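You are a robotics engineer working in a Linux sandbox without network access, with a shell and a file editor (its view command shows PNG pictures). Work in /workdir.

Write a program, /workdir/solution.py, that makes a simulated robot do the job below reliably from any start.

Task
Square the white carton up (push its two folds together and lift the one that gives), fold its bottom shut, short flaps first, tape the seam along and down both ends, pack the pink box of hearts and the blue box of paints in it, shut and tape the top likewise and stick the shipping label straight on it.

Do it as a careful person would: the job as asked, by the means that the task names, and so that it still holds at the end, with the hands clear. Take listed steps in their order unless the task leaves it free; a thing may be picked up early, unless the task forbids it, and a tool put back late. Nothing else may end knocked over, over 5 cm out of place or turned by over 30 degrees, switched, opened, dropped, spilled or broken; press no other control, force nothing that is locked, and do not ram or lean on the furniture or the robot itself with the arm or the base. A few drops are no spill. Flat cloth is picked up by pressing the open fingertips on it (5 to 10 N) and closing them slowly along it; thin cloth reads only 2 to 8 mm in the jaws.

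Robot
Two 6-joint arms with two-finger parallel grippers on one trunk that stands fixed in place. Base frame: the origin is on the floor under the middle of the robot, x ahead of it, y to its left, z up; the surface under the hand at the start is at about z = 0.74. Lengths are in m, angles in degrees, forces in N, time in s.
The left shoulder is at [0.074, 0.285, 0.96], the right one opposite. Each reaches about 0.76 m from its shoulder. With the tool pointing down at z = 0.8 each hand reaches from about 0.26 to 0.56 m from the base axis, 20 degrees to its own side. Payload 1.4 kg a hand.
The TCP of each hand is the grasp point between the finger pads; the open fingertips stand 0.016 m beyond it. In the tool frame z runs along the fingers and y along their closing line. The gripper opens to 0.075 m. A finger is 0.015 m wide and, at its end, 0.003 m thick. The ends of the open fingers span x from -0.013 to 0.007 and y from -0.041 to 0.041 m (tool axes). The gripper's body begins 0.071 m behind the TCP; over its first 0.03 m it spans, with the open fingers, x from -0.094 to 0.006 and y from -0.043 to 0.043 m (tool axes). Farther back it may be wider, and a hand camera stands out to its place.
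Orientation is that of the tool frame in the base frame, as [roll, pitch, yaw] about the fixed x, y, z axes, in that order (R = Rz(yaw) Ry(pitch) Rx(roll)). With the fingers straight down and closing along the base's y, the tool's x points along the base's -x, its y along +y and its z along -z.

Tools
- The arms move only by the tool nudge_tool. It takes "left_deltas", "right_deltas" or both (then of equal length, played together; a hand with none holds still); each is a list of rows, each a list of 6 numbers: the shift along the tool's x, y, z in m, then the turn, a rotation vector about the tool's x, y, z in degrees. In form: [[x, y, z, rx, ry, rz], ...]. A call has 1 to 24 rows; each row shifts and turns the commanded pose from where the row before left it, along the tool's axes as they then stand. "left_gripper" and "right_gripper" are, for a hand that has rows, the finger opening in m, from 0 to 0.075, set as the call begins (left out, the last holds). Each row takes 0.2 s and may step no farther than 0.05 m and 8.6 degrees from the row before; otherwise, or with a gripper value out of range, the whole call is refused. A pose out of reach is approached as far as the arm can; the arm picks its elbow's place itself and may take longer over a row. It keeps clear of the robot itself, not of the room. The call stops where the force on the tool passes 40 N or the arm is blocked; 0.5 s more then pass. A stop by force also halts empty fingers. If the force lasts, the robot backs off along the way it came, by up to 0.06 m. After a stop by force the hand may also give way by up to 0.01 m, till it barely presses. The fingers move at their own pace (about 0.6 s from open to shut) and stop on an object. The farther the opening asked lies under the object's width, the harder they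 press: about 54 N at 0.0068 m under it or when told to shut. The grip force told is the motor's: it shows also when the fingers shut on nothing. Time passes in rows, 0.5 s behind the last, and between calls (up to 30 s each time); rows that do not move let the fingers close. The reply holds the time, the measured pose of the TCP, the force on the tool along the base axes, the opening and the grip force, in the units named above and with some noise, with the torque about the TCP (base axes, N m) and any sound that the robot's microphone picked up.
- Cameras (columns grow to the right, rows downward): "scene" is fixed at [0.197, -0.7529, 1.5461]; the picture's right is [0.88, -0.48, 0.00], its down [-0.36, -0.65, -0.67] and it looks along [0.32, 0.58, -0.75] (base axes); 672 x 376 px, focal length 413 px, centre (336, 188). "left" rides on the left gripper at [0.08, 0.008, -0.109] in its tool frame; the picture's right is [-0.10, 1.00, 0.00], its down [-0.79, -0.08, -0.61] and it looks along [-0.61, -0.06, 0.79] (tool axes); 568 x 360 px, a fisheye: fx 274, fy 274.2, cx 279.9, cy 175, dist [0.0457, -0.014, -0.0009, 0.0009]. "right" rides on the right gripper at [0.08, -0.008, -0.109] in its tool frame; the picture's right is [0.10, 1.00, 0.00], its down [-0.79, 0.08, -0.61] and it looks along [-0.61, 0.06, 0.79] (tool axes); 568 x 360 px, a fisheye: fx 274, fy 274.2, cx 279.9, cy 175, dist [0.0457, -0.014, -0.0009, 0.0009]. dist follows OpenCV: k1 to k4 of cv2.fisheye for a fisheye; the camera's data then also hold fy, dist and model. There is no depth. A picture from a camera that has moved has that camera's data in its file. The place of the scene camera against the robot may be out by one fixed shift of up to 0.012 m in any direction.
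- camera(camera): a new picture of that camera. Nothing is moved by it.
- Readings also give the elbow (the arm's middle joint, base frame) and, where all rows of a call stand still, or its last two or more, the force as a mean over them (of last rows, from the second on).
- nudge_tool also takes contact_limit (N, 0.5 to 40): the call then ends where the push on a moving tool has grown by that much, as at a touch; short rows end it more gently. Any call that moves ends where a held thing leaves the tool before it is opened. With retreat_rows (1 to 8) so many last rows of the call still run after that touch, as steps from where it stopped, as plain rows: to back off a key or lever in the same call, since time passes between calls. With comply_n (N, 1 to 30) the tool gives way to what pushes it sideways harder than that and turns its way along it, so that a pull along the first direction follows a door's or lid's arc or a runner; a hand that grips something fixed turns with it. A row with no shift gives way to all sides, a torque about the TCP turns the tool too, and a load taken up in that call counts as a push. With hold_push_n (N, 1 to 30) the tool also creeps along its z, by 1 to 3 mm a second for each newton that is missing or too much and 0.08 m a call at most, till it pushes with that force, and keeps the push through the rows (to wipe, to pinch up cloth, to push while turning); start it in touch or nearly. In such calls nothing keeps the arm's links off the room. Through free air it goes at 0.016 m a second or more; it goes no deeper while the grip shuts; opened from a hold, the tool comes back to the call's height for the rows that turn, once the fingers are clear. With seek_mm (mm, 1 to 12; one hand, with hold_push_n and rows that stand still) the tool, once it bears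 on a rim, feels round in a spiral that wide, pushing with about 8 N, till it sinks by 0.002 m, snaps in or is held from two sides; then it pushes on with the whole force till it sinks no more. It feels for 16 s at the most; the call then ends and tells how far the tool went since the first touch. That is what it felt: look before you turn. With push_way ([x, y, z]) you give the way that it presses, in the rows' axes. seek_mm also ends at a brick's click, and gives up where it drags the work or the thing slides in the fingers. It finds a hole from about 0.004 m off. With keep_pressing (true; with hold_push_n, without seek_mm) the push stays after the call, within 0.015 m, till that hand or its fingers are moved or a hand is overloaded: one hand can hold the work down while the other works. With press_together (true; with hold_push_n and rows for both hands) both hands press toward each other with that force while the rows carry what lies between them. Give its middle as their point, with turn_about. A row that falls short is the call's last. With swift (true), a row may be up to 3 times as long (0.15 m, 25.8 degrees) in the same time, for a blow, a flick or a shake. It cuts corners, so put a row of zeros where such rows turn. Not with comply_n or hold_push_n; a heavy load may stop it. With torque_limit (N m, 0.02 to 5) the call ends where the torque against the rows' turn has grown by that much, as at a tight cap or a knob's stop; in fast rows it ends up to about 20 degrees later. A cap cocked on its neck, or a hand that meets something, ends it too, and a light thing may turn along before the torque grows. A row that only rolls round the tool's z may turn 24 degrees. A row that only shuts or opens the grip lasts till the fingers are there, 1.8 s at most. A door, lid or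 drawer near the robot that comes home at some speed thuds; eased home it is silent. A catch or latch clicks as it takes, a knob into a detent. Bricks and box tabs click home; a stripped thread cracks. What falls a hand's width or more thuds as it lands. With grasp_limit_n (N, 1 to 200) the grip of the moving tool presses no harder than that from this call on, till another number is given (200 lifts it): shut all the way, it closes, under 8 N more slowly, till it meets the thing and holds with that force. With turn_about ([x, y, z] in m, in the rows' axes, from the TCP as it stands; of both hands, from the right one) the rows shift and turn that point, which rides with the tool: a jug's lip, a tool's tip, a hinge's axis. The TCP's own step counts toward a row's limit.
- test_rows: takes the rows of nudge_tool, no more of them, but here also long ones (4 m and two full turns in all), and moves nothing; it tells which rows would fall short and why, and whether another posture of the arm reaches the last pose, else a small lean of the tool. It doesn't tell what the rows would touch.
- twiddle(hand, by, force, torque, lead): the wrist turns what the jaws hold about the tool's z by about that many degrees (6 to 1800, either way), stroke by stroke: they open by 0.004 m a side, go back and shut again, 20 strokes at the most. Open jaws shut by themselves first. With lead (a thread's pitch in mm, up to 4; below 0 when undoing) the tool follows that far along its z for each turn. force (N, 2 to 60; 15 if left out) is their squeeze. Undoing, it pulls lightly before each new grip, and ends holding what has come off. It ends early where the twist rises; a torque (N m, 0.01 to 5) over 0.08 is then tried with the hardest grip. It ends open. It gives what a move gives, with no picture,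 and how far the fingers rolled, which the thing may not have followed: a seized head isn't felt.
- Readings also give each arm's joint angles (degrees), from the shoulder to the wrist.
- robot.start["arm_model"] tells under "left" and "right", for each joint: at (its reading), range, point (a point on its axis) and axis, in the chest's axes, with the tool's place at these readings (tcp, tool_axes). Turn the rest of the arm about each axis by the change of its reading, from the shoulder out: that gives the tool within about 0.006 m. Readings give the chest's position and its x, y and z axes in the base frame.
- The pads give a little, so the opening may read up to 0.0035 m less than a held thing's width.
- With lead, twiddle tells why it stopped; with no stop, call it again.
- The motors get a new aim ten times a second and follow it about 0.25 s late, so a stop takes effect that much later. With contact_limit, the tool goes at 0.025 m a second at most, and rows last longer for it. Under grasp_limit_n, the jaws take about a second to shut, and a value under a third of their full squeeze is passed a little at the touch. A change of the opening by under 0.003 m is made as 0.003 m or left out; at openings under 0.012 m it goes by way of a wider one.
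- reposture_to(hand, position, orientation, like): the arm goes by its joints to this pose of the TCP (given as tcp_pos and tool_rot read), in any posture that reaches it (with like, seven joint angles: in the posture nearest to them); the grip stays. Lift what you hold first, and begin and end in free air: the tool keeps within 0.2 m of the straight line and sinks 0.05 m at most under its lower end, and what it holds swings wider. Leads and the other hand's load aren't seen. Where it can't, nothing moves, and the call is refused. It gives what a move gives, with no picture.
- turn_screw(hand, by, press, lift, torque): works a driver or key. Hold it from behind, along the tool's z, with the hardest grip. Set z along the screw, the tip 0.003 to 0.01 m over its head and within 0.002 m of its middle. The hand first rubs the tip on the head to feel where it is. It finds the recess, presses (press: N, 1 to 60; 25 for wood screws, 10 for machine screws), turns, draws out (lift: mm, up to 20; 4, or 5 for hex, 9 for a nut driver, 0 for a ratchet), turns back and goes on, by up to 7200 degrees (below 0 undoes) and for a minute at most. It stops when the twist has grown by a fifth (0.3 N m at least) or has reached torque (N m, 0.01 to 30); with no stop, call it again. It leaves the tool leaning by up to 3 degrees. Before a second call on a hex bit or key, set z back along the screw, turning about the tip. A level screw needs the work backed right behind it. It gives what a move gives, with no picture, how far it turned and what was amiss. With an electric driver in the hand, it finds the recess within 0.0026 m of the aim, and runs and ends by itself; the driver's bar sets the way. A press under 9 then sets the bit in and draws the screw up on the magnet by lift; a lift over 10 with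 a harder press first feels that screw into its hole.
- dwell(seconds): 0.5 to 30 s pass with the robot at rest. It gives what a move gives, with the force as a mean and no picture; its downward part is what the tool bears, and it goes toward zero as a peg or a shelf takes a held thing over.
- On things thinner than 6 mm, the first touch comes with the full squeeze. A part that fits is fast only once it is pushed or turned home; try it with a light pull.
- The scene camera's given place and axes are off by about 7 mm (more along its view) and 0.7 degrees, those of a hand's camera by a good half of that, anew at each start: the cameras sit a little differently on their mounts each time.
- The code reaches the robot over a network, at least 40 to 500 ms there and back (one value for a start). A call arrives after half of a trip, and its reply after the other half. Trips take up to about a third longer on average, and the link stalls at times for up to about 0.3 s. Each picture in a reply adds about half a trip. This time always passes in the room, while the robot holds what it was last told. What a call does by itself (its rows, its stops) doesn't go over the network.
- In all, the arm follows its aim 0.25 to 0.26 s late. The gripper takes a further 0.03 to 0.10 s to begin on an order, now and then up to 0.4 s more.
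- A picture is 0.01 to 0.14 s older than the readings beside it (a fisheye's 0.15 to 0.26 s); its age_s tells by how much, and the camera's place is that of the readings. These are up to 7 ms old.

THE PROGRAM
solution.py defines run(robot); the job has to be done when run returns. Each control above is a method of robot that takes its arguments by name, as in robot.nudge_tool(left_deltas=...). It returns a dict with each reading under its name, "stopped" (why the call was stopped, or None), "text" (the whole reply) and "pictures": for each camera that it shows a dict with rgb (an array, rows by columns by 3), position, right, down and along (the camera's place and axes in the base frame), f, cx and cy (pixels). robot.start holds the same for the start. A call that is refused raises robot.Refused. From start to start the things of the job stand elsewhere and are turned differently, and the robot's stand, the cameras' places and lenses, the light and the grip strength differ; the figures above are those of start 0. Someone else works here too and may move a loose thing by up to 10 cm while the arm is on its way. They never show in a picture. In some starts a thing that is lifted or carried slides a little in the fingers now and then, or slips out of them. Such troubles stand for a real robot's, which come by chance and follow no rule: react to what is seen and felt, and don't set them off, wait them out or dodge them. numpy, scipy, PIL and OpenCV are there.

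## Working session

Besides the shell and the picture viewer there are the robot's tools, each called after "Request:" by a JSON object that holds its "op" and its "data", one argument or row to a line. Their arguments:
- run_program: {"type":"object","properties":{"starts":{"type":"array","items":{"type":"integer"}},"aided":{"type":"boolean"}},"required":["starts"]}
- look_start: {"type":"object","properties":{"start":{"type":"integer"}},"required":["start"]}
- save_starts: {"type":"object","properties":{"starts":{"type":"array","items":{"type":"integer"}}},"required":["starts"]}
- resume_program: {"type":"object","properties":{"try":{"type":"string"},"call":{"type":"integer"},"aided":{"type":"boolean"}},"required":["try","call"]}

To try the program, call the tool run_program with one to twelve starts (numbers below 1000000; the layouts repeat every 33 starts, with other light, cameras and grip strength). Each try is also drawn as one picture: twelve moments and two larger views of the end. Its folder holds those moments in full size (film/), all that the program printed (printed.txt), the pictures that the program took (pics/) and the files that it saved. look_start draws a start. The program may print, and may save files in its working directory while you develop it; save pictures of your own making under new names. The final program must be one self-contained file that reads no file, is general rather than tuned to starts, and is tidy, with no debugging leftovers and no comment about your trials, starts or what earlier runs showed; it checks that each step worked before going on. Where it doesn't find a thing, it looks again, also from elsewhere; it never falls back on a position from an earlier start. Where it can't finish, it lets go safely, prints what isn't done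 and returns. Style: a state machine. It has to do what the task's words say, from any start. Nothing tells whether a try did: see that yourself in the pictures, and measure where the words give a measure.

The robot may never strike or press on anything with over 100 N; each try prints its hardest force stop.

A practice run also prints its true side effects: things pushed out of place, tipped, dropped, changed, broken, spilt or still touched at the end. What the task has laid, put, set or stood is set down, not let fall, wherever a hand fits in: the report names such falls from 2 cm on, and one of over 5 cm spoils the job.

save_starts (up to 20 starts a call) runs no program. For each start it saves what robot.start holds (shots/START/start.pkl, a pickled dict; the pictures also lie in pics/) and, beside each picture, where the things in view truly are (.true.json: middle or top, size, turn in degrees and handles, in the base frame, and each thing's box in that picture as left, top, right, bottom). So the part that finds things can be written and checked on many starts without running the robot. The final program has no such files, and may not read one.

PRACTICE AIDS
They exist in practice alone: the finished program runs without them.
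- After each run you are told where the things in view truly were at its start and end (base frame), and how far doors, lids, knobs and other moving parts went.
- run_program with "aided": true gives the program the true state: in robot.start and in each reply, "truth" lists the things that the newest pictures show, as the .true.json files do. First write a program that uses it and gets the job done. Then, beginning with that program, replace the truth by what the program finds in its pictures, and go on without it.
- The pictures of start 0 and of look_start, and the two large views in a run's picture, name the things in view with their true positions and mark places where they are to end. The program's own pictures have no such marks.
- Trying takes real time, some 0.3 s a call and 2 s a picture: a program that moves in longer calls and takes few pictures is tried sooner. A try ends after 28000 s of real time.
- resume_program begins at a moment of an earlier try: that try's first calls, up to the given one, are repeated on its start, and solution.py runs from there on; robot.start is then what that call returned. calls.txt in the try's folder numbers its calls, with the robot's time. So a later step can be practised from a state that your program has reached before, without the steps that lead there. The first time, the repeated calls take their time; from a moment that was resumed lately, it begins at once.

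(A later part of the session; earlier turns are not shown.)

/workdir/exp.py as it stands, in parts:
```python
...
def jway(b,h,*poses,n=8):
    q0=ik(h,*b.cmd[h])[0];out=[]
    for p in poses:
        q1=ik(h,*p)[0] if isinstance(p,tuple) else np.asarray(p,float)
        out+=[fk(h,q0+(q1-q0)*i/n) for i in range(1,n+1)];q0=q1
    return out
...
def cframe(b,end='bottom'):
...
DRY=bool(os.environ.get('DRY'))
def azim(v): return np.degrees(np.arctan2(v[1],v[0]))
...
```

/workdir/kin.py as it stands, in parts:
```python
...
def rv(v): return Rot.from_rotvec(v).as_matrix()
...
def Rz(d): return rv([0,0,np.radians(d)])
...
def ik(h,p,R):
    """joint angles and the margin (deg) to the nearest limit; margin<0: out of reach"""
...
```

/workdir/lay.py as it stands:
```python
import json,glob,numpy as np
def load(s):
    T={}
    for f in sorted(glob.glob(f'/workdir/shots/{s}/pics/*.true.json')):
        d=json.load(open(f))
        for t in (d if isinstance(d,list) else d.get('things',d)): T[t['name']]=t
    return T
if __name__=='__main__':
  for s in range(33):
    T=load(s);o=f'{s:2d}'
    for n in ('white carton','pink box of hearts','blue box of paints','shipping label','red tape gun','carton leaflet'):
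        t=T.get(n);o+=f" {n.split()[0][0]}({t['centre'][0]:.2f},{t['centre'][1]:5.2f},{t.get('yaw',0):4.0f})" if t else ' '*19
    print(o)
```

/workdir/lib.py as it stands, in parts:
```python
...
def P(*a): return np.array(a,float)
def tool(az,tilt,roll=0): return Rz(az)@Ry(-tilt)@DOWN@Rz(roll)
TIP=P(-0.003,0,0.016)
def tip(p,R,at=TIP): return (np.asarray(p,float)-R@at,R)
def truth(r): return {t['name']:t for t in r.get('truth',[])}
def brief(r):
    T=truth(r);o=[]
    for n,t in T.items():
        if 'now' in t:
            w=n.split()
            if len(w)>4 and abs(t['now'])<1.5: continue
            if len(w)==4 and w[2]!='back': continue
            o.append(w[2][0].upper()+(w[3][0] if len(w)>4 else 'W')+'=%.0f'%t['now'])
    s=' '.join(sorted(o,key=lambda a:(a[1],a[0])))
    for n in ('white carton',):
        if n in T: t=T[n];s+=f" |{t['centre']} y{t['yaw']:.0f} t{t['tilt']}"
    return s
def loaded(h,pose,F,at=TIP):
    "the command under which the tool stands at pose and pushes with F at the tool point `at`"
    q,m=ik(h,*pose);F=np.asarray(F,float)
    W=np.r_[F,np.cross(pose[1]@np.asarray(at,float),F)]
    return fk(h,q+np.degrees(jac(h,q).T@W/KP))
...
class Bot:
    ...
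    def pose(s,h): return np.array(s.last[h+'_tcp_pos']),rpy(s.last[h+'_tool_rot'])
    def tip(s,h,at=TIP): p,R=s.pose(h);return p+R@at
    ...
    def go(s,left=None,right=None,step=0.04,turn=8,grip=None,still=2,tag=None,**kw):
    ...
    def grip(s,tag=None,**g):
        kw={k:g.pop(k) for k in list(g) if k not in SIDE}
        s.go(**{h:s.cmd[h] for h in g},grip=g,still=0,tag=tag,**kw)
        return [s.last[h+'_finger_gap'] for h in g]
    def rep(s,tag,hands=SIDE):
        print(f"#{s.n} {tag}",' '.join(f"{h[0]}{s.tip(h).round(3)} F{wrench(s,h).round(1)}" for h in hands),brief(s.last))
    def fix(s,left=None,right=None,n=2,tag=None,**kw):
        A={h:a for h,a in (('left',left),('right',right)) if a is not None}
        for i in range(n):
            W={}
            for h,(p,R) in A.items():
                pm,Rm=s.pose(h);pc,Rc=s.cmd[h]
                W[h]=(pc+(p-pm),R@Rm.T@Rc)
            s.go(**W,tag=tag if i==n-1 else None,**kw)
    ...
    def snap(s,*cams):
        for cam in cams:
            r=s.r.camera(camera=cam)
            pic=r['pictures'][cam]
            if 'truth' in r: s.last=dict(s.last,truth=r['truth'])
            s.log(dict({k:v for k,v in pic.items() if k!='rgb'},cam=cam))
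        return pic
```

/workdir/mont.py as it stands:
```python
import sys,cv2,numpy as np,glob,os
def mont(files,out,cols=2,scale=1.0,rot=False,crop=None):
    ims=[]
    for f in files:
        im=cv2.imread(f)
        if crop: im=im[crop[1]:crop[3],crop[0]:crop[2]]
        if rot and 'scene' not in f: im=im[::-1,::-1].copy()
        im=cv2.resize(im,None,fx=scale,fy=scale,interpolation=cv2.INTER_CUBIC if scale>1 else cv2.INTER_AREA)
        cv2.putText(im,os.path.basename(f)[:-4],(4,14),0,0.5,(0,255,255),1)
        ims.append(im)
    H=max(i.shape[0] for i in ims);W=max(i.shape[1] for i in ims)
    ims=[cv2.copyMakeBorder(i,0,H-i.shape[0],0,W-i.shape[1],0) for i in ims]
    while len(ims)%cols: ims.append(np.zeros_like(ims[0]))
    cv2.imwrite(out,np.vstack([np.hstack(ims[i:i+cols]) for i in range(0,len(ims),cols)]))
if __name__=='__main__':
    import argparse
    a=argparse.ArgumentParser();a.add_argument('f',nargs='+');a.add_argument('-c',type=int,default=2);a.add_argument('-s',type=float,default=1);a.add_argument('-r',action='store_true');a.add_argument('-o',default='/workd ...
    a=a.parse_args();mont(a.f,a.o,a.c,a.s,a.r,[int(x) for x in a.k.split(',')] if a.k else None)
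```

Request:
{"op": "resume_program", "data": {
  "try": "019_start18",
  "call": 37,
  "aided": true
}}

```text
start 18: the program ran to its end; ended at 185 s after 61 calls; force stops 0; side effects: none; picture: runs/030_start18/film.png
truly, at the start (base frame, m): white carton middle [0.378, -0.111, 0.742], turned -94.0 degrees; pink box of hearts middle [0.339, 0.121, 0.76], turned 117.0 degrees; white carton inside top [0.334, -0.108, 0.813], turned -94.0 degrees; blue box of paints middle [0.488, 0.243, 0.757], turned -82.0 degrees; shipping label middle [0.629, 0.124, 0.815], turned -79.0 degrees; white carton front bottom flap middle [0.292, -0.105, 0.742], turned to 0.0 degrees (shut 90.0, open 0.0); white carton left bottom flap middle [0.298, -0.076, 0.748], turned to 0.0 degrees (shut 90.0, open 0.0); white carton back bottom flap middle [0.283, -0.245, 0.751], turned to 0.0 degrees (shut 90.0, open 0.0); white carton left wall middle [0.38, -0.081, 0.748], turned to 2.0 degrees (shut 90.0, open 0.0); white carton back wall middle [0.37, -0.25, 0.751], turned to 178.0 degrees (shut 90.0, open 0.0); white carton right bottom flap middle [0.285, -0.275, 0.744], turned to -0.0 degrees (shut 90.0, open 0.0); white carton right wall middle [0.368, -0.281, 0.744], turned to 2.0 degrees (shut 90.0, open 0.0); white carton left top flap middle [0.463, -0.086, 0.748], turned to 0.0 degrees (shut 90.0, open 0.0); white carton front top flap middle [0.465, -0.116, 0.742], turned to 0.0 degrees (shut 90.0, open 0.0); white carton back top flap middle [0.456, -0.256, 0.751], turned to 0.0 degrees (shut 90.0, open 0.0); red tape gun middle [0.455, -0.464, 0.769], turned 21.0 degrees
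truly, at the end (base frame, m): white carton middle [0.419, 0.004, 0.861], turned -48.0 degrees; pink box of hearts middle [0.336, 0.126, 0.76], turned 121.0 degrees; blue box of paints middle [0.488, 0.243, 0.757], turned -82.0 degrees; shipping label middle [0.63, 0.124, 0.815], turned -79.0 degrees; white carton front bottom flap middle [0.42, 0.005, 0.948], turned to 0.7 degrees (shut 90.0, open 0.0); white carton left bottom flap middle [0.414, 0.115, 0.944], turned to 3.4 degrees (shut 90.0, open 0.0); white carton left wall middle [0.413, 0.117, 0.861], turned to 77.8 degrees (shut 90.0, open 0.0); white carton back wall middle [0.543, 0.078, 0.861], turned to 102.2 degrees (shut 90.0, open 0.0); white carton back bottom flap middle [0.544, 0.078, 0.948], turned to -2.2 degrees (shut 90.0, open 0.0); white carton right bottom flap middle [0.543, -0.023, 0.941], turned to 22.3 degrees (shut 90.0, open 0.0); white carton right wall middle [0.55, -0.034, 0.861], turned to 77.8 degrees (shut 90.0, open 0.0); white carton front top flap middle [0.419, 0.004, 0.775], turned to -0.3 degrees (shut 90.0, open 0.0); white carton left top flap middle [0.413, 0.116, 0.779], turned to 1.2 degrees (shut 90.0, open 0.0); white carton back top flap middle [0.543, 0.077, 0.775], turned to 0.3 degrees (shut 90.0, open 0.0); white carton right top flap middle [0.549, -0.035, 0.779], turned to -0.0 degrees (shut 90.0, open 0.0); label feeder middle [0.662, 0.13, 0.777], turned -79.0 degrees
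truly, parts that move: white carton front bottom flap turns from 90 (shut) to 0 (open) degrees: 0 at the start, -1.8 to 2 on the way, 0.7 at the end; white carton left bottom flap turns from 90 (shut) to 0 (open) degrees: 0 at the start, 0 to 17 on the way, 3.4 at the end; white carton back bottom flap turns from 90 (shut) to 0 (open) degrees: 0 at the start, -5.8 to 5 on the way, -2.2 at the end; white carton left wall turns from 90 (shut) to 0 (open) degrees: 2 at the start, 2 to 91.4 on the way, 77.8 at the end; white carton back wall turns from 90 (shut) to 0 (open) degrees: 178 at the start, 88.6 to 178 on the way, 102.2 at the end; white carton right bottom flap turns from 90 (shut) to 0 (open) degrees: -0 at the start, -4.7 to 48.1 on the way, 22.3 at the end; white carton right wall turns from 90 (shut) to 0 (open) degrees: 2 at the start, 2 to 91.4 on the way, 77.8 at the end; white carton left top flap turns from 90 (shut) to 0 (open) degrees: 0 at the start, 0 to 1.6 on the way, 1.2 at the end
90
#66 up l[0.453 0.038 1.012] F[-2.7  2.1  3.8] BW=99 Rb=22 Lt=2 |[0.323, -0.034, 0.861] y-49 t90
#68 nearpre l[0.3   0.101 0.958] F[ 2.7 -2.  -5.7] BW=99 Rb=22 Lt=2 |[0.323, -0.034, 0.861] y-49 t90
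#69 ('near', np.int64(10)) l[0.315 0.081 0.955] F[ 1.1 -0.8 -0.6] BW=99 Lb=2 Rb=22 Lt=2 |[0.325, -0.037, 0.861] y-49 t90
#70 ('near', np.int64(50)) l[0.336 0.06  0.937] F[ 2.1 -2.1 -3. ] BW=101 Bb=-2 Lb=8 Rb=23 |[0.341, -0.055, 0.861] y-49 t90
#71 ('near', np.int64(80)) l[0.34  0.056 0.917] F[ 3.5 -4.  -8.5] BW=104 Bb=-3 Lb=12 Rb=23 |[0.343, -0.058, 0.861] y-49 t90
#72 ('near', np.int64(110)) l[0.338 0.058 0.892] F[ 2.9 -3.2 -9.2] BW=105 Bb=-4 Fb=-2 Lb=17 Rb=23 |[0.343, -0.059, 0.861] y-48 t90
#73 nearrel l[0.331 0.068 0.997] F[-2.   1.5  4.4] BW=105 Bb=-4 Fb=-2 Lb=4 Rb=24 |[0.343, -0.062, 0.861] y-48 t90
#78 stop r[ 0.345 -0.084  0.899] F[ 0.7  0.5 -0.7] BW=104 Bb=-4 Lb=4 Rb=24 |[0.344, -0.059, 0.864] y-48 t91
#80 backpre l[0.481 0.038 0.963] F[ 1.8 -1.5 -2.4] BW=104 Bb=-4 Lb=4 Rb=24 |[0.344, -0.059, 0.863] y-48 t91
#81 ('back', np.int64(0)) l[0.475 0.034 0.959] F[-0.5 -2.8 -1.3] BW=104 Bb=-3 Fb=2 Lb=4 Rb=24 |[0.343, -0.06, 0.861] y-48 t90
#82 ('back', np.int64(30)) l[0.471 0.03  0.959] F[-5.7 -7.5 -3.6] BW=104 Bb=-3 Fb=2 Lb=4 Rb=23 Ft=4 |[0.34, -0.063, 0.861] y-48 t90
#83 ('back', np.int64(60)) l[0.473 0.029 0.96 ] F[-5.9 -8.5 -6.5] BW=105 Bb=-4 Fb=2 Lb=4 Rb=23 Ft=4 |[0.339, -0.063, 0.861] y-48 t90
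#84 ('back', np.int64(90)) l[0.481 0.021 0.96 ] F[ -3.1  -8.  -10.7] BW=110 Bb=-6 Fb=2 Lb=3 Rb=23 Bt=-2 Ft=4 |[0.339, -0.063, 0.861] y-48 t90
#85 backrel l[0.458 0.017 1.016] F[-2.3 -1.   0.1] BW=103 Bb=-2 Fb=2 Lb=3 Rb=22 |[0.369, -0.04, 0.855] y-48 t70
#88 stop l[0.466 0.026 0.89 ] F[0.5 0.4 0.9] BW=102 Bb=-2 Lb=3 Rb=22 |[0.419, 0.004, 0.861] y-48 t90
#91 frontpre r[ 0.334 -0.096  0.963] F[ 1.9  2.1 -4.2] BW=102 Bb=-2 Lb=3 Rb=22 |[0.419, 0.004, 0.861] y-48 t90
#92 ('front', np.int64(0)) r[ 0.348 -0.084  0.958] F[-0.   0.4  0.7] BW=102 Bb=-2 Lb=3 Rb=22 |[0.419, 0.004, 0.861] y-48 t90
#93 ('front', np.int64(30)) r[ 0.379 -0.056  0.957] F[ 0.7  0.9 -0.4] BW=102 Bb=-2 Lb=3 Rb=22 |[0.419, 0.004, 0.861] y-48 t90
#94 ('front', np.int64(60)) r[ 0.379 -0.054  0.924] F[ 0.6  0.7 -0.7] BW=102 Bb=-2 Lb=3 Rb=22 |[0.419, 0.004, 0.861] y-48 t90
#95 ('front', np.int64(90)) r[ 0.376 -0.056  0.898] F[ 1.7  1.5 -4.6] BW=102 Bb=-2 Lb=3 Rb=22 |[0.419, 0.004, 0.861] y-48 t90
#96 frontrel r[ 0.366 -0.065  0.999] F[-2.6 -2.2  5.1] BW=102 Bb=-2 Lb=3 Rb=22 |[0.419, 0.004, 0.861] y-48 t90
```

```bash
cd /workdir; cat > pr <<'EOF'
#!/bin/bash
# printed text of the last run (or run $3), lines $1..$2
d=${3:-$(ls runs | tail -1)}; sed -n "${1:-1},${2:-999}p" runs/$d/printed.txt | sed 's/  */ /g; s/np.int64//g; s/hand out of reach, approached as far as the arm can//' | cut -c1-200
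EOF
cat > lp <<'EOF'
#!/bin/bash
# montage of the last $1 pictures of the last run
d=$(ls runs | tail -1); n=$1; shift; python3 mont.py $(ls runs/$d/pics/*.png | tail -$n) "$@"
EOF
chmod +x pr lp; ./pr 1 28; ./lp 4 -c 2
```

```text
#41 yaw l[0.457 0.031 0.929] F[ 1.3 -1.6 -1.5] BW=97 |[0.334, -0.054, 0.87] y-50 t90
[ 0.391 -0.0115 0.921 ] [ 0.6441 -0.7649 0. ]
#43 pre r[ 0.45 -0.092 1.018] F[ 0.6 0.1 -0.2] BW=97 |[0.334, -0.054, 0.87] y-50 t90
#45 pre r[ 0.461 -0.095 0.962] F[ 1.2 0.9 -2.5] BW=97 |[0.334, -0.054, 0.87] y-50 t90
#46 pinch r[ 0.462 -0.096 0.962] F[ 1. 1. -2.4] BW=91 Rb=-5 |[0.344, -0.067, 0.87] y-50 t90
#47 15 r[ 0.457 -0.087 0.96 ] F[-0.3 -0.1 1.7] BW=90 Rb=9 |[0.344, -0.066, 0.869] y-50 t90
#48 30 r[ 0.45 -0.082 0.957] F[-2.1 0.3 4.2] BW=89 Rb=23 |[0.343, -0.066, 0.869] y-51 t90
#49 45 r[ 0.442 -0.078 0.953] F[-2.4 1.4 5.2] BW=89 Rb=37 |[0.342, -0.068, 0.87] y-52 t90
#50 55 r[ 0.44 -0.074 0.947] F[-1.6 1.7 3.5] BW=89 Bb=-2 Rb=48 |[0.343, -0.067, 0.869] y-51 t90
#51 back r[ 0.455 -0.086 0.955] F[-0.6 0.6 -2.5] BW=89 Bb=-2 Rb=24 |[0.348, -0.068, 0.868] y-50 t89
#52 open r[ 0.45 -0.084 0.951] F[-0.5 0.1 -0.3] BW=89 Bb=-2 Rb=22 |[0.348, -0.068, 0.868] y-50 t90
#53 rel r[ 0.44 -0.071 1.014] F[-2. 0.3 2.1] BW=97 Bb=-2 Rb=22 |[0.341, -0.053, 0.87] y-51 t89
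#55 farpre r[ 0.47 -0.105 0.974] F[-0.1 0.8 0.7] BW=97 Bb=-2 Rb=22 |[0.341, -0.053, 0.87] y-50 t89
#56 ('far', (20)) r[ 0.443 -0.08 0.954] F[-0.8 1.3 0.4] BW=100 Bb=-2 Rb=22 |[0.334, -0.045, 0.869] y-50 t89
#57 ('far', (50)) r[ 0.436 -0.073 0.944] F[-0.5 2.5 -2.7] BW=101 Bb=-2 Rb=23 |[0.324, -0.037, 0.865] y-50 t90
#58 ('far', (80)) r[ 0.438 -0.075 0.925] F[-0.7 3.4 -3.8] BW=100 Rb=23 Lt=2 |[0.321, -0.035, 0.863] y-50 t90
#59 ('far', (110)) r[ 0.445 -0.077 0.913] F[ 1.7 3.7 -8.2] BW=99 Rb=23 Lt=2 |[0.323, -0.035, 0.862] y-49 t90
#60 farrel r[ 0.45 -0.083 1.021] F[-0.3 -0.1 -0.1] BW=99 Rb=23 Lt=2 |[0.323, -0.035, 0.862] y-49 t90
#64 stop r[ 0.467 -0.103 0.899] F[-0.1 -0.7 2. ] BW=99 Rb=23 Lt=2 |[0.322, -0.035, 0.862] y-49 t90
#66 up l[0.453 0.038 1.012] F[-2.7 2.1 3.8] BW=99 Rb=22 Lt=2 |[0.323, -0.034, 0.861] y-49 t90
#68 nearpre l[0.3 0.101 0.958] F[ 2.7 -2. -5.7] BW=99 Rb=22 Lt=2 |[0.323, -0.034, 0.861] y-49 t90
#69 ('near', (10)) l[0.315 0.081 0.955] F[ 1.1 -0.8 -0.6] BW=99 Lb=2 Rb=22 Lt=2 |[0.325, -0.037, 0.861] y-49 t90
#70 ('near', (50)) l[0.336 0.06 0.937] F[ 2.1 -2.1 -3. ] BW=101 Bb=-2 Lb=8 Rb=23 |[0.341, -0.055, 0.861] y-49 t90
#71 ('near', (80)) l[0.34 0.056 0.917] F[ 3.5 -4. -8.5] BW=104 Bb=-3 Lb=12 Rb=23 |[0.343, -0.058, 0.861] y-49 t90
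#72 ('near', (110)) l[0.338 0.058 0.892] F[ 2.9 -3.2 -9.2] BW=105 Bb=-4 Fb=-2 Lb=17 Rb=23 |[0.343, -0.059, 0.861] y-48 t90
#73 nearrel l[0.331 0.068 0.997] F[-2. 1.5 4.4] BW=105 Bb=-4 Fb=-2 Lb=4 Rb=24 |[0.343, -0.062, 0.861] y-48 t90
#78 stop r[ 0.345 -0.084 0.899] F[ 0.7 0.5 -0.7] BW=104 Bb=-4 Lb=4 Rb=24 |[0.344, -0.059, 0.864] y-48 t91
#80 backpre l[0.481 0.038 0.963] F[ 1.8 -1.5 -2.4] BW=104 Bb=-4 Lb=4 Rb=24 |[0.344, -0.059, 0.863] y-48 t91
```

```bash
cd /workdir; cat >> exp.py <<'EOF'
def track(b,h,poses,at=TIP,cap=0.04,gain=0.8,tag=None,other=None,off=None):
    "follow poses with integral action on the measured tip"
    off=np.zeros(3) if off is None else off
    for k,f in enumerate(poses):
        p,R=f() if callable(f) else f
        b.go(**{h:(p+off,R)},step=0.015,still=1)
        p,R=f() if callable(f) else f
        off=off+gain*(p+R@at-b.tip(h,at));off*=min(1,cap/max(1e-6,np.linalg.norm(off)))
        if tag: b.rep((tag,k,off.round(3).tolist()))
    return off
EOF
cat > solution.py <<'EOF'
import sys; sys.path.insert(0,'/workdir')
from exp import *
def run(robot):
    b=Bot(robot,('030_start18',46))
    fr=lambda: cframe(b) if not DRY else (P(0.398,-0.02,0.916),Rz(-50)[:,0],Rz(40)[:,0])
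    b.grip(left=0.04)
    p,R=b.cmd['left']
    b.go(left=[tip(p*[1,1,0]+Z*1.025,tool(-50,45))],tag='up')
    p,R=b.cmd['right'];b.go(right=(p-Z*0.02,R),tag='press')
    c,u,v=fr();phi=azim(u)
    h0=c-u*0.102-Z*0.004;r0=b.tip('right')
    R=rv(-v*np.radians(22))@tool(phi-90,20)
    s=np.sign(-u@R[:,1]);AT=TIP+P(0,s*0.0375,0)
    at=lambda i,z: (lambda: tip(h0+u*((b.tip('right')-r0)@u+i)+Z*z,R,AT))
    b.go(left=jway(b,'left',at(-0.03,0.11)()),grip={'left':0.075})
    track(b,'left',[at(i,z) for i,z in ((-0.025,0.055),(-0.01,0.055),(0.005,0.055),(0.02,0.052),(0.033,0.045),(0.043,0.033),(0.05,0.018),(0.05,0),(0.048,-0.015),(0.046,-0.028),(0.046,0.0),(0.04,0.04))],at=AT,tag='n')
    b.snap('scene','left')
EOF
python3 dry.py; sed -i 's/^def brief(r):/def brief(r):/' lib.py; python3 - <<'EOF'
from exp import *
c,u,v=(P(0.398,-0.02,0.916),Rz(-50)[:,0],Rz(40)[:,0])
for sg in (1,-1):
  for lam in (15,22,30):
    R=rv(-v*np.radians(lam))@tool(-50+90*sg,20);s=np.sign(-u@R[:,1]);AT=TIP+P(0,s*0.0375,0)
    print(sg,lam,R[:,2].round(2),[round(ik('left',*tip(c-u*0.102+u*i+Z*z,R,AT))[1]) for i,z in ((-0.03,0.11),(0.02,0.052),(0.05,0))])
EOF
```

```text
dry ok
1 15 [ 0.42  0.03 -0.91] [14, 25, 32]
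1 22 [ 0.49 -0.05 -0.87] [23, 33, 32]
1 30 [ 0.56 -0.14 -0.81] [33, 33, 32]
-1 15 [-0.11 -0.41 -0.91] [6, 16, 17]
-1 22 [-0.04 -0.49 -0.87] [13, 15, 16]
-1 30 [ 0.04 -0.58 -0.81] [13, 15, 16]
```

```bash
cd /workdir; sed -i 's/tool(phi-90,20)/tool(phi+90,20)/' solution.py; python3 dry.py
```

```text
dry ok
```

Request:
{"op": "resume_program", "data": {
  "try": "030_start18",
  "call": 46,
  "aided": true
}}

```text
start 18: the program ran to its end; ended at 121 s after 18 calls; force stops 0; side effects: ro carton right bottom is still touched; ro carton left bottom is still touched; picture: runs/031_start18/film.png
truly, at the start (base frame, m): white carton middle [0.378, -0.111, 0.742], turned -94.0 degrees; pink box of hearts middle [0.339, 0.121, 0.76], turned 117.0 degrees; white carton inside top [0.334, -0.108, 0.813], turned -94.0 degrees; blue box of paints middle [0.488, 0.243, 0.757], turned -82.0 degrees; shipping label middle [0.629, 0.124, 0.815], turned -79.0 degrees; white carton front bottom flap middle [0.292, -0.105, 0.742], turned to 0.0 degrees (shut 90.0, open 0.0); white carton left bottom flap middle [0.298, -0.076, 0.748], turned to 0.0 degrees (shut 90.0, open 0.0); white carton back bottom flap middle [0.283, -0.245, 0.751], turned to 0.0 degrees (shut 90.0, open 0.0); white carton left wall middle [0.38, -0.081, 0.748], turned to 2.0 degrees (shut 90.0, open 0.0); white carton back wall middle [0.37, -0.25, 0.751], turned to 178.0 degrees (shut 90.0, open 0.0); white carton right bottom flap middle [0.285, -0.275, 0.744], turned to -0.0 degrees (shut 90.0, open 0.0); white carton right wall middle [0.368, -0.281, 0.744], turned to 2.0 degrees (shut 90.0, open 0.0); white carton left top flap middle [0.463, -0.086, 0.748],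 turned to 0.0 degrees (shut 90.0, open 0.0); white carton front top flap middle [0.465, -0.116, 0.742], turned to 0.0 degrees (shut 90.0, open 0.0); white carton back top flap middle [0.456, -0.256, 0.751], turned to 0.0 degrees (shut 90.0, open 0.0); red tape gun middle [0.455, -0.464, 0.769], turned 21.0 degrees
truly, at the end (base frame, m): white carton middle [0.327, -0.057, 0.861], turned -45.0 degrees; pink box of hearts middle [0.334, 0.128, 0.76], turned 120.0 degrees; white carton inside top [0.378, -0.007, 0.906], turned -45.0 degrees; blue box of paints middle [0.488, 0.243, 0.757], turned -82.0 degrees; shipping label middle [0.63, 0.124, 0.815], turned -79.0 degrees; white carton right bottom flap middle [0.453, -0.083, 0.944], turned to -3.1 degrees (shut 90.0, open 0.0); white carton front bottom flap middle [0.326, -0.058, 0.948], turned to -1.5 degrees (shut 90.0, open 0.0); white carton left bottom flap middle [0.32, 0.051, 0.94], turned to 28.3 degrees (shut 90.0, open 0.0); white carton right wall middle [0.452, -0.081, 0.862], turned to 87.6 degrees (shut 90.0, open 0.0); white carton back bottom flap middle [0.433, 0.04, 0.949], turned to -0.3 degrees (shut 90.0, open 0.0); white carton left wall middle [0.309, 0.064, 0.862], turned to 87.6 degrees (shut 90.0, open 0.0); white carton back wall middle [0.433, 0.04, 0.862], turned to 92.4 degrees (shut 90.0, open 0.0); white carton right top flap middle [0.452, -0.081, 0.779], turned to -0.0 degrees (shut 90.0, open 0.0); white carton front top flap middle [0.328, -0.057, 0.775], turned to 0.7 degrees (shut 90.0, open 0.0); white carton back top flap middle [0.433, 0.04, 0.776], turned to 0.5 degrees (shut 90.0, open 0.0); white carton left top flap middle [0.309, 0.063, 0.779], turned to 1.5 degrees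 (shut 90.0, open 0.0)
truly, parts that move: white carton front bottom flap turns from 90 (shut) to 0 (open) degrees: 0 at the start, -2.3 to 1.1 on the way, -1.5 at the end; white carton left bottom flap turns from 90 (shut) to 0 (open) degrees: 0 at the start, 0 to 92.2 on the way, 28.3 at the end; white carton back bottom flap turns from 90 (shut) to 0 (open) degrees: 0 at the start, -4.1 to 5 on the way, -0.3 at the end; white carton left wall turns from 90 (shut) to 0 (open) degrees: 2 at the start, 2 to 90.1 on the way, 87.6 at the end; white carton back wall turns from 90 (shut) to 0 (open) degrees: 178 at the start, 89.9 to 178 on the way, 92.4 at the end; white carton right bottom flap turns from 90 (shut) to 0 (open) degrees: -0 at the start, -4.7 to 2.4 on the way, -3.1 at the end; white carton right wall turns from 90 (shut) to 0 (open) degrees: 2 at the start, 2 to 90.1 on the way, 87.6 at the end; white carton left top flap turns from 90 (shut) to 0 (open) degrees: 0 at the start, 0 to 1.6 on the way, 1.5 at the end
#48 up l[0.452 0.037 1.019] F[-2.4  2.1  3.8] BW=95 Rb=-5 |[0.338, -0.072, 0.87] y-45 t90
#49 press r[ 0.46  -0.097  0.943] F[ 1.9  1.6 -3.9] BW=95 |[0.332, -0.07, 0.861] y-45 t90
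#51 ('n', 0, [0.003, 0.0, -0.0]) l[0.319 0.041 0.977] F[ 1.5 -0.6 -1. ] r[ 0.461 -0.097  0.943] F[ 1.9  1.6 -3.9] BW=95 |[0.333, -0.07, 0.861] y-45 t90
#52 ('n', 1, [0.007, -0.004, 0.001]) l[0.327 0.036 0.975] F[ 0.8 -0.2  0. ] r[ 0.461 -0.097  0.943] F[ 1.9  1.6 -3.9] BW=95 |[0.333, -0.07, 0.861] y-45 t90
#53 ('n', 2, [0.011, -0.007, 0.0]) l[0.339 0.022 0.977] F[ 1.8 -0.7 -1.6] r[ 0.461 -0.097  0.943] F[ 1.9  1.6 -4. ] BW=95 Lb=7 |[0.333, -0.07, 0.862] y-45 t90
#54 ('n', 3, [0.018, -0.015, -0.001]) l[0.352 0.013 0.974] F[ 2.4 -1.6 -2.2] r[ 0.466 -0.103  0.943] F[ 1.2  2.5 -4.1] BW=95 Lb=11 |[0.341, -0.077, 0.861] y-46 t90
#55 ('n', 4, [0.02, -0.018, -0.001]) l[ 0.369 -0.007  0.965] F[ 3.1 -2.2 -2.8] r[ 0.468 -0.106  0.943] F[ 0.8  2.9 -3.7] BW=95 Lb=37 Rb=2 |[0.344, -0.079, 0.861] y-47 t90
#56 ('n', 5, [0.021, -0.019, -0.002]) l[ 0.377 -0.015  0.954] F[ 4.  -3.  -3.9] r[ 0.469 -0.106  0.943] F[ 0.8  2.9 -3.7] BW=95 Fb=-2 Lb=54 Rb=2 |[0.344, -0.079, 0.861] y-47 t90
#57 ('n', 6, [0.022, -0.02, -0.007]) l[ 0.383 -0.019  0.944] F[ 5.2 -4.  -6.3] r[ 0.469 -0.106  0.943] F[ 0.7  2.9 -3.6] BW=94 Fb=-2 Lb=67 Rb=2 |[0.345, -0.078, 0.861] y-48 t90
#58 ('n', 7, [0.011, -0.012, -0.014]) l[ 0.397 -0.032  0.929] F[ 4.2 -3.4 -6.7] r[ 0.469 -0.106  0.943] F[ 0.6  2.9 -3.6] BW=93 Fb=-2 Lb=86 Rb=2 |[0.347, -0.079, 0.861] y-48 t90
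#59 ('n', 8, [-0.011, 0.012, -0.012]) l[ 0.407 -0.046  0.907] F[-0.6  0.7 -2. ] r[ 0.467 -0.103  0.943] F[ 0.9  2.3 -3.7] BW=93 Fb=-2 Lb=89 |[0.344, -0.076, 0.861] y-48 t90
#60 ('n', 9, [-0.026, 0.027, -0.014]) l[ 0.393 -0.03   0.906] F[-3.5  3.  -0.3] r[ 0.459 -0.09   0.944] F[ 2.   0.3 -3.6] BW=92 Fb=-2 Lb=92 |[0.333, -0.063, 0.861] y-46 t90
#61 ('n', 10, [-0.025, 0.025, -0.018]) l[ 0.379 -0.014  0.947] F[-5.1  4.4 -1.3] r[ 0.455 -0.085  0.944] F[ 2.8 -0.6 -4. ] BW=92 Fb=-2 Lb=58 Rb=-3 Lt=2 |[0.327, -0.057, 0.861] y-45 t90
#62 ('n', 11, [-0.026, 0.024, -0.018]) l[0.362 0.005 0.971] F[-4.8  3.7 -0.2] r[ 0.455 -0.085  0.943] F[ 2.8 -0.6 -4. ] BW=92 Fb=-2 Lb=28 Rb=-3 Lt=2 |[0.327, -0.057, 0.861] y-45 t90
```

```bash
cd /workdir
cat >> exp.py <<'EOF'
OTHER={'left':'right','right':'left'}
def padpush(b,h,hinge,d,R,a1,gap=0.06,r=0.05,F=6.5,Fh=2.5,tag='p',approach=True):
    AT=TIP+P(0,np.sign(-d@R[:,1])*gap/2,0);o=OTHER[h]
    def at(a,r,F=0):
        a=np.radians(a);pose=tip(hinge+r*(np.sin(a)*d+np.cos(a)*Z),R,AT)
        return loaded(h,pose,F*(np.cos(a)*d-np.sin(a)*Z),AT)
    pre=tip(hinge-d*0.025+Z*0.053,R,AT)
    if approach: b.go(**{h:jway(b,h,(pre[0]+Z*0.05,R),n=5)+[pre]},grip={h:gap})
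    else: b.go(**{h:pre},grip={h:gap})
    b.fix(**{h:pre},n=1,tag=tag+'pre')
    hold=b.cmd[o];base=b.pose(o)
    def hp(a):
        p,Rr=loaded(o,base,-d*Fh*np.clip(min(a/15,np.cos(np.radians(a))*1.2),0,1))
        return hold[0]+p-base[0],Rr@base[1].T@hold[1]
    for A in np.array_split(np.linspace(0,a1,int(a1/9)),4):
        b.go(**{h:[at(a,r+0.003*(a<20),F*min(1,0.3+a/30)) for a in A],o:[hp(a) for a in A]},step=0.015,tag=(tag,round(A[-1])))
        print('      i,z',((b.tip(h,AT)-hinge)@d).round(3),(b.tip(h,AT)-hinge)[2].round(3))
    p=b.tip(h,AT)
    b.go(**{h:[tip(p+Z*0.02,R,AT),tip(p*[1,1,0]+Z*(hinge[2]+0.06),R,AT)],o:[hold,hold]},tag=tag+'rel')
def pinchflap(b,h,p,R,tag='pinch'):
    b.go(**{h:jway(b,h,tip(p+Z*0.07,R),n=5)+[tip(p,R)]},grip={h:0.06})
    b.fix(**{h:tip(p,R)},n=1)
    b.grip(**{h:0.0});b.go(**{h:(b.cmd[h][0]-Z*0.012,b.cmd[h][1])},tag=tag)
EOF
cat > solution.py <<'EOF'
import sys; sys.path.insert(0,'/workdir')
from exp import *
def run(robot):
    b=Bot(robot,('031_start18',49))
    fr=lambda: cframe(b) if not DRY else (P(0.398,-0.02,0.916),Rz(-50)[:,0],Rz(40)[:,0])
    c,u,v=fr();phi=azim(u)
    RL=rv(-v*np.radians(22))@tool(phi+90,20)
    padpush(b,'left',c-u*0.102-Z*0.004,u,RL,118,tag='near')
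    c,u,v=fr();h=c-u*0.102-Z*0.004
    b.go(left=[tip(h-u*0.04+Z*0.05,RL),tip(h-u*0.03-Z*0.012,RL)],grip={'left':0.0})
    b.fix(left=tip(h-u*0.005-Z*0.015,RL),n=1,tag='stop')
    b.grip(right=0.06)
    c,u,v=fr()
    padpush(b,'right',c+u*0.102-Z*0.004,-u,tool(phi+90,28),118,tag='far',approach=False)
    b.snap('scene','right')
    c,u,v=fr();phi=azim(u)
    b.go(left=tip(h-u*0.04+Z*0.1,RL),right=tip(c-v*0.1+Z*0.11,tool(phi+90,35)))
    R=tool(phi,32)
    pinchflap(b,'left',c+v*0.072-u*0.02+Z*0.035,R)
    c,u,v=fr()
    RR=rv(u*np.radians(25))@tool(phi,20)
    padpush(b,'right',c-v*0.072+u*0.02,v,RR,97,F=8,Fh=3.5,tag='front')
    c,u,v=fr();h=c-v*0.072
    b.go(right=[tip(h-v*0.04+Z*0.06,RR),tip(h-v*0.03-Z*0.012,RR)],grip={'right':0.0})
    b.fix(right=tip(h-v*0.005-Z*0.015,RR),n=1,tag='stop')
    b.grip(left=0.06)
    c,u,v=fr()
    padpush(b,'left',c+v*0.072,-v,R,97,F=8,Fh=3.5,tag='back',approach=False)
    b.snap('scene','right','left')
EOF
python3 dry.py
```

```text
dry ok
```

Request:
{"op": "resume_program", "data": {
  "try": "031_start18",
  "call": 49,
  "aided": true
}}

```text
start 18: the program ran to its end; ended at 178 s after 44 calls; force stops 0; side effects: ro carton back bottom is still touched; ro carton front bottom is still touched; picture: runs/032_start18/film.png
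truly, at the start (base frame, m): white carton middle [0.378, -0.111, 0.742], turned -94.0 degrees; pink box of hearts middle [0.339, 0.121, 0.76], turned 117.0 degrees; white carton inside top [0.334, -0.108, 0.813], turned -94.0 degrees; blue box of paints middle [0.488, 0.243, 0.757], turned -82.0 degrees; shipping label middle [0.629, 0.124, 0.815], turned -79.0 degrees; white carton front bottom flap middle [0.292, -0.105, 0.742], turned to 0.0 degrees (shut 90.0, open 0.0); white carton left bottom flap middle [0.298, -0.076, 0.748], turned to 0.0 degrees (shut 90.0, open 0.0); white carton back bottom flap middle [0.283, -0.245, 0.751], turned to 0.0 degrees (shut 90.0, open 0.0); white carton left wall middle [0.38, -0.081, 0.748], turned to 2.0 degrees (shut 90.0, open 0.0); white carton back wall middle [0.37, -0.25, 0.751], turned to 178.0 degrees (shut 90.0, open 0.0); white carton right bottom flap middle [0.285, -0.275, 0.744], turned to -0.0 degrees (shut 90.0, open 0.0); white carton right wall middle [0.368, -0.281, 0.744], turned to 2.0 degrees (shut 90.0, open 0.0); white carton left top flap middle [0.463, -0.086, 0.748], turned to 0.0 degrees (shut 90.0, open 0.0); white carton front top flap middle [0.465, -0.116, 0.742], turned to 0.0 degrees (shut 90.0, open 0.0); white carton back top flap middle [0.456, -0.256, 0.751], turned to 0.0 degrees (shut 90.0, open 0.0); red tape gun middle [0.455, -0.464, 0.769], turned 21.0 degrees
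truly, at the end (base frame, m): white carton middle [0.415, -0.028, 0.857], turned -44.0 degrees; pink box of hearts middle [0.339, 0.122, 0.76], turned 118.0 degrees; white carton inside top [0.464, 0.023, 0.904], turned -44.0 degrees; blue box of paints middle [0.488, 0.243, 0.757], turned -82.0 degrees; shipping label middle [0.63, 0.124, 0.815], turned -79.0 degrees; white carton front bottom flap middle [0.398, -0.045, 0.935], turned to -38.7 degrees (shut 90.0, open 0.0); white carton back bottom flap middle [0.509, 0.075, 0.948], turned to 2.3 degrees (shut 90.0, open 0.0); white carton left bottom flap middle [0.413, 0.072, 0.92], turned to 67.5 degrees (shut 90.0, open 0.0); white carton right bottom flap middle [0.512, -0.024, 0.92], turned to 66.7 degrees (shut 90.0, open 0.0); white carton back wall middle [0.512, 0.078, 0.861], turned to 88.9 degrees (shut 90.0, open 0.0); white carton left wall middle [0.39, 0.096, 0.859], turned to 91.1 degrees (shut 90.0, open 0.0); white carton right wall middle [0.537, -0.045, 0.859], turned to 91.1 degrees (shut 90.0, open 0.0); white carton front top flap middle [0.407, -0.036, 0.773], turned to -22.6 degrees (shut 90.0, open 0.0); white carton back top flap middle [0.512, 0.078, 0.775], turned to 4.6 degrees (shut 90.0, open 0.0); white carton left top flap middle [0.391, 0.098, 0.777], turned to -0.6 degrees (shut 90.0, open 0.0); white carton right top flap middle [0.538, -0.043, 0.777], turned to 1.9 degrees (shut 90.0, open 0.0)
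truly, parts that move: white carton front bottom flap turns from 90 (shut) to 0 (open) degrees: 0 at the start, -38.7 to 7.3 on the way, -38.7 at the end; white carton left bottom flap turns from 90 (shut) to 0 (open) degrees: 0 at the start, 0 to 128.3 on the way, 67.5 at the end; white carton back bottom flap turns from 90 (shut) to 0 (open) degrees: 0 at the start, -1.5 to 7.5 on the way, 2.3 at the end; white carton left wall turns from 90 (shut) to 0 (open) degrees: 2 at the start, 2 to 91.1 on the way, 91.1 at the end; white carton back wall turns from 90 (shut) to 0 (open) degrees: 178 at the start, 88.9 to 178 on the way, 88.9 at the end; white carton right bottom flap turns from 90 (shut) to 0 (open) degrees: -0 at the start, -4.7 to 128 on the way, 66.7 at the end; white carton right wall turns from 90 (shut) to 0 (open) degrees: 2 at the start, 2 to 91.1 on the way, 91.1 at the end; white carton left top flap turns from 90 (shut) to 0 (open) degrees: 0 at the start, -1.2 to 1.3 on the way, -0.6 at the end
885] F[ 0.9 -0.5 -0.3] r[ 0.411 -0.05   0.957] F[-1.8 -1.4  4.7] BW=93 Bb=-2 Lb=67 Rb=67 |[0.339, -0.076, 0.861] y-44 t90
#73 pinch l[0.428 0.038 0.949] F[ 4.1 -3.4 -8.2] BW=93 Lb=67 Rb=67 |[0.337, -0.084, 0.862] y-42 t90
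#75 frontpre r[ 0.357 -0.098  0.977] F[ 1.8  0.6 -2.6] BW=93 Lb=67 Rb=67 |[0.337, -0.084, 0.862] y-42 t90
#76 ('front', 22) l[0.433 0.042 0.948] F[ 0.9 -6.5 -7.9] r[ 0.392 -0.071  0.978] F[ 4.7  6.5 -3.2] BW=90 Bb=2 Fb=7 Lb=68 Rb=67 Bt=8 |[0.352, -0.081, 0.862] y-41 t90
      i,z 0.02 0.053
#77 ('front', 54) l[0.437 0.047 0.947] F[ 0.7 -6.1 -7.3] r[ 0.392 -0.067  0.944] F[ 4.3  5.6 -5.3] BW=91 Bb=3 Fb=6 Lb=68 Rb=67 Bt=12 |[0.357, -0.077, 0.861] y-41 t91
      i,z 0.022 0.022
#78 ('front', 75) l[0.437 0.046 0.947] F[ 1.8 -5.1 -7.5] r[ 0.388 -0.066  0.924] F[ 4.5  4.7 -8.4] BW=92 Bb=2 Fb=2 Lb=67 Rb=67 Bt=12 |[0.354, -0.075, 0.861] y-41 t91
      i,z 0.019 0.002
#79 ('front', 97) l[0.437 0.047 0.947] F[ 2.3 -4.3 -7.2] r[ 0.388 -0.066  0.923] F[  6.6   5.2 -17.2] BW=92 Bb=2 Fb=2 Lb=67 Rb=67 Bt=12 |[0.354, -0.075, 0.861] y-41 t91
      i,z 0.019 0.001
#80 frontrel l[0.435 0.044 0.948] F[ 3.1 -4.1 -8. ] r[ 0.385 -0.069  0.973] F[-2.3 -1.1  4.4] BW=92 Bb=4 Fb=2 Lb=67 Rb=67 Bt=2 |[0.351, -0.081, 0.869] y-41 t93
#82 stop r[ 0.377 -0.08   0.941] F[ 17.5  13.2 -31.5] BW=90 Bb=7 Fb=-33 Lb=67 Rb=67 Bt=17 Ft=-22 Rt=3 |[0.385, -0.053, 0.857] y-41 t89
#85 backpre l[0.488 0.066 0.962] F[-0.4 -0.   0.4] BW=90 Fb=-38 Lb=67 Rb=67 Bt=8 Ft=-22 Rt=3 |[0.414, -0.028, 0.857] y-44 t89
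#86 ('back', 22) l[0.478 0.052 0.961] F[-6.5 -9.3 -4.2] r[ 0.4   -0.061  0.943] F[  6.1   7.7 -17.5] BW=90 Bb=7 Fb=-37 Lb=67 Rb=67 Bt=5 Ft=-23 Rt=2 |[0.414, -0.029, 0.857] y-44 t87
      i,z -0.008 0.053
#87 ('back', 54) l[0.481 0.052 0.954] F[ -6.7 -10.   -8.4] r[ 0.4   -0.061  0.942] F[  5.5   7.  -17.7] BW=90 Bb=7 Fb=-37 Lb=67 Rb=67 Bt=5 Ft=-23 Rt=2 |[0.414, -0.029, 0.857] y-44 t87
      i,z -0.009 0.048
#88 ('back', 75) l[0.484 0.052 0.942] F[-6.  -8.9 -9.4] r[ 0.4   -0.061  0.938] F[  5.3   6.3 -18.3] BW=90 Bb=8 Fb=-37 Lb=68 Rb=67 Bt=5 Ft=-23 Rt=2 |[0.414, -0.029, 0.857] y-44 t88
      i,z -0.012 0.038
#89 ('back', 97) l[0.488 0.055 0.928] F[ -4.6  -7.4 -10.3] r[ 0.399 -0.062  0.937] F[  5.4   6.  -19. ] BW=90 Bb=8 Fb=-38 Lb=68 Rb=67 Bt=4 Ft=-23 Rt=2 |[0.414, -0.029, 0.857] y-44 t88
      i,z -0.017 0.024
#90 backrel l[0.49  0.06  0.971] F[-2.2  0.1  1.5] r[ 0.401 -0.06   0.937] F[  4.5   5.4 -18.2] BW=89 Bb=2 Fb=-39 Lb=68 Rb=67 Bt=5 Ft=-23 Rt=2 |[0.415, -0.028, 0.857] y-44 t88
```

```bash
cd /workdir; ./pr 1 22; ./lp 5 -c 3 -s 0.8
```

```text
#51 nearpre l[0.317 0.046 0.972] F[ 0.6 -0.1 0.9] BW=95 |[0.333, -0.07, 0.861] y-45 t90
#52 ('near', 30) l[0.352 0.006 0.966] F[ 4.5 -3.8 -4.1] r[ 0.461 -0.096 0.943] F[-0.1 3.2 -3.5] BW=96 Lb=35 |[0.334, -0.072, 0.862] y-45 t90
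 i,z 0.029 0.046
#53 ('near', 59) l[ 0.362 -0.005 0.95 ] F[ 3.6 -2.7 -7. ] r[ 0.461 -0.096 0.943] F[ 0.6 2.4 -3.5] BW=95 Fb=-4 Lb=58 |[0.334, -0.072, 0.861] y-45 t90
 i,z 0.043 0.03
#54 ('near', 88) l[ 0.367 -0.008 0.935] F[ 3.8 -2.5 -11.9] r[ 0.462 -0.098 0.943] F[ 1.7 1.6 -3.8] BW=94 Fb=-4 Lb=75 |[0.335, -0.072, 0.861] y-45 t90
 i,z 0.049 0.015
#55 ('near', 118) l[0.359 0.004 0.891] F[-0.7 0.9 -6.1] r[ 0.461 -0.097 0.943] F[ 1.9 1.5 -4. ] BW=93 Lb=128 |[0.335, -0.071, 0.861] y-46 t90
 i,z 0.034 -0.027
#56 nearrel l[0.36 0.003 0.972] F[-1.3 0.9 3. ] r[ 0.461 -0.096 0.943] F[ 1.8 1.4 -3.6] BW=93 Lb=68 |[0.336, -0.07, 0.861] y-46 t90
#58 stop l[0.309 0.061 0.884] F[ 0.9 -0.4 -0. ] BW=93 Lb=68 |[0.336, -0.07, 0.861] y-46 t90
#61 farpre r[ 0.455 -0.095 0.96 ] F[-0.9 0.4 0.1] BW=93 Lb=68 |[0.336, -0.07, 0.861] y-46 t90
#62 ('far', 30) l[0.31 0.059 0.885] F[ 2.8 -2.2 -0.5] r[ 0.42 -0.054 0.948] F[-3.7 3.6 -3. ] BW=93 Lb=68 Rb=31 |[0.332, -0.066, 0.861] y-46 t90
 i,z 0.029 0.04
#63 ('far', 59) l[0.309 0.059 0.885] F[ 2.4 -1.6 -0.9] r[ 0.409 -0.041 0.929] F[-2.5 2.1 -4.9] BW=93 Lb=68 Rb=68 |[0.332, -0.066, 0.861] y-46 t90
 i,z 0.046 0.02
#64 ('far', 88) l[0.31 0.06 0.885] F[ 1. -0.6 -0.4] r[ 0.406 -0.04 0.909] F[-0.4 0.8 -7.1] BW=93 Bb=-2 Lb=68 Rb=96 |[0.332, -0.067, 0.861] y-46 t90
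 i,z 0.048 0.001
#65 ('far', 118) l[0.31 0.06 0.885] F[ 1. -0.5 -0.3] r[ 0.413 -0.049 0.888] F[ 1.7 -0.3 -7.3] BW=93 Bb=-2 Lb=68 Rb=128 |[0.333, -0.07, 0.863] y-46 t90
 i,z 0.037 -0.02
#66 farrel l[0.31 0.06 0.885] F[ 0.9 -0.5 -0.3] r[ 0.411 -0.05 0.957] F[-1.8 -1.4 4.7] BW=93 Bb=-2 Lb=67 Rb=67 |[0.339, -0.076, 0.861] y-44 t90
#73 pinch l[0.428 0.038 0.949] F[ 4.1 -3.4 -8.2] BW=93 Lb=67 Rb=67 |[0.337, -0.084, 0.862] y-42 t90
```

View /workdir/v/m.png

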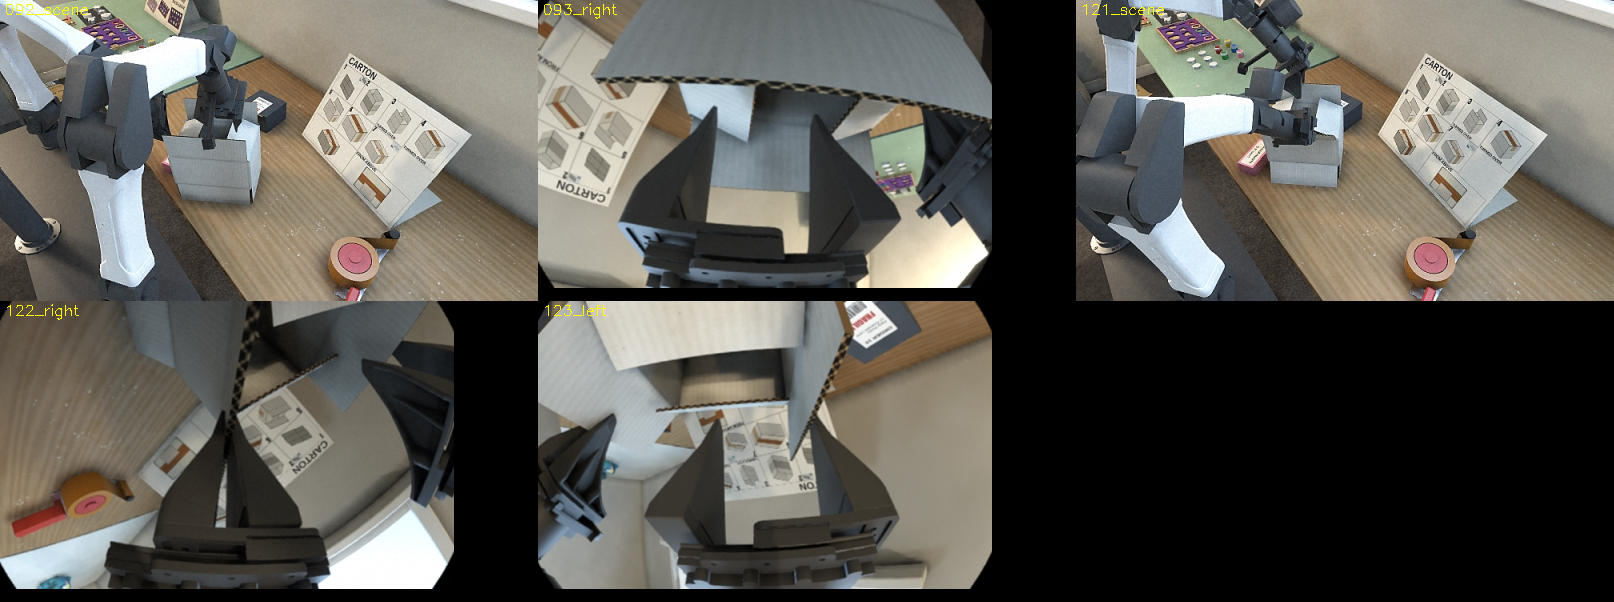

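```bash
cd /workdir
cat >> exp.py <<'EOF'
def pad(R,d,gap): return TIP+P(0,np.sign(-d@R[:,1])*gap/2,0)
EOF
cat > solution.py <<'EOF'
import sys; sys.path.insert(0,'/workdir')
from exp import *
def run(robot):
    b=Bot(robot,('032_start18',66))
    fr=lambda: cframe(b) if not DRY else (P(0.39,-0.025,0.916),Rz(-44)[:,0],Rz(46)[:,0])
    c,u,v=fr();phi=azim(u)
    RL=rv(u*np.radians(25))@tool(phi,32);RR=rv(u*np.radians(22))@tool(phi+180,18)
    hb=c+v*0.072-u*0.055;hf=c-v*0.072+u*0.055
    AL=pad(RL,-v,0.075);AR=pad(RR,v,0.06)
    L=lambda i,z,F=P(0,0,0): loaded('left',tip(hb-v*i+Z*z,RL,AL),F,AL)
    Rr=lambda i,z,F=P(0,0,0): loaded('right',tip(hf+v*i+Z*z,RR,AR),F,AR)
    b.go(left=tip(c-u*0.15+Z*0.11,tool(phi,35)),right=tip(c+u*0.05+Z*0.1,tool(phi+90,35)))
    b.go(left=jway(b,'left',L(-0.03,0.115)),right=jway(b,'right',Rr(-0.02,0.085)),grip={'left':0.075,'right':0.06},tag='pre')
    b.fix(left=L(-0.028,0.075),right=Rr(-0.02,0.03),n=1,tag='pre')
    b.go(left=L(-0.025,0.028,-Z*2),right=Rr(-0.008,-0.026,-Z*2),step=0.015,tag='down')
    b.fix(left=L(-0.022,0.028),right=Rr(-0.003,-0.024),n=1,tag='down')
    b.snap('left','right')
    r0=b.cmd['right']
    for i,z,F in ((0.0,0.028,-v*3-Z*2),(0.015,0.028,-v*5-Z*3),(0.03,0.028,-v*5-Z*5),(0.04,0.015,-v*3-Z*7),(0.045,0.002,-Z*10)):
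        b.go(left=L(i,z,F),right=(r0[0]+v*0.008*(z>0.01),r0[1]),step=0.01,tag=(i,z))
    b.snap('left','scene')
    b.go(left=[L(0.035,0.03),L(0.02,0.06),L(0.0,0.09)],tag='rel')
    c,u,v=fr();phi=azim(u);R=tool(phi,32);h=c+v*0.072
    b.go(left=[tip(h+v*0.04+Z*0.06,R),tip(h+v*0.03-Z*0.015,R)],grip={'left':0.0})
    b.fix(left=tip(h+v*0.006-Z*0.015,R),n=1,tag='stop')
    padpush(b,'right',c-v*0.072+u*0.03,v,RR,97,gap=0.04,F=7,tag='front',approach=False)
    c,u,v=fr();phi=azim(u)
    b.go(left=tip(h+v*0.04+Z*0.08,R),right=tip(c-v*0.2+u*0.1+Z*0.1,tool(10,25)))
    R=tool(phi,45);p=c-u*0.03
    b.go(left=tip(p+Z*0.06,R),grip={'left':0.05});b.fix(left=tip(p+Z*0.055,R),n=1,tag='over')
    b.go(left=loaded('left',tip(p+Z*0.003,R),-Z*14),step=0.01,tag='hold')
    b.snap('left','scene')
EOF
python3 dry.py
```

```text
dry ok
```

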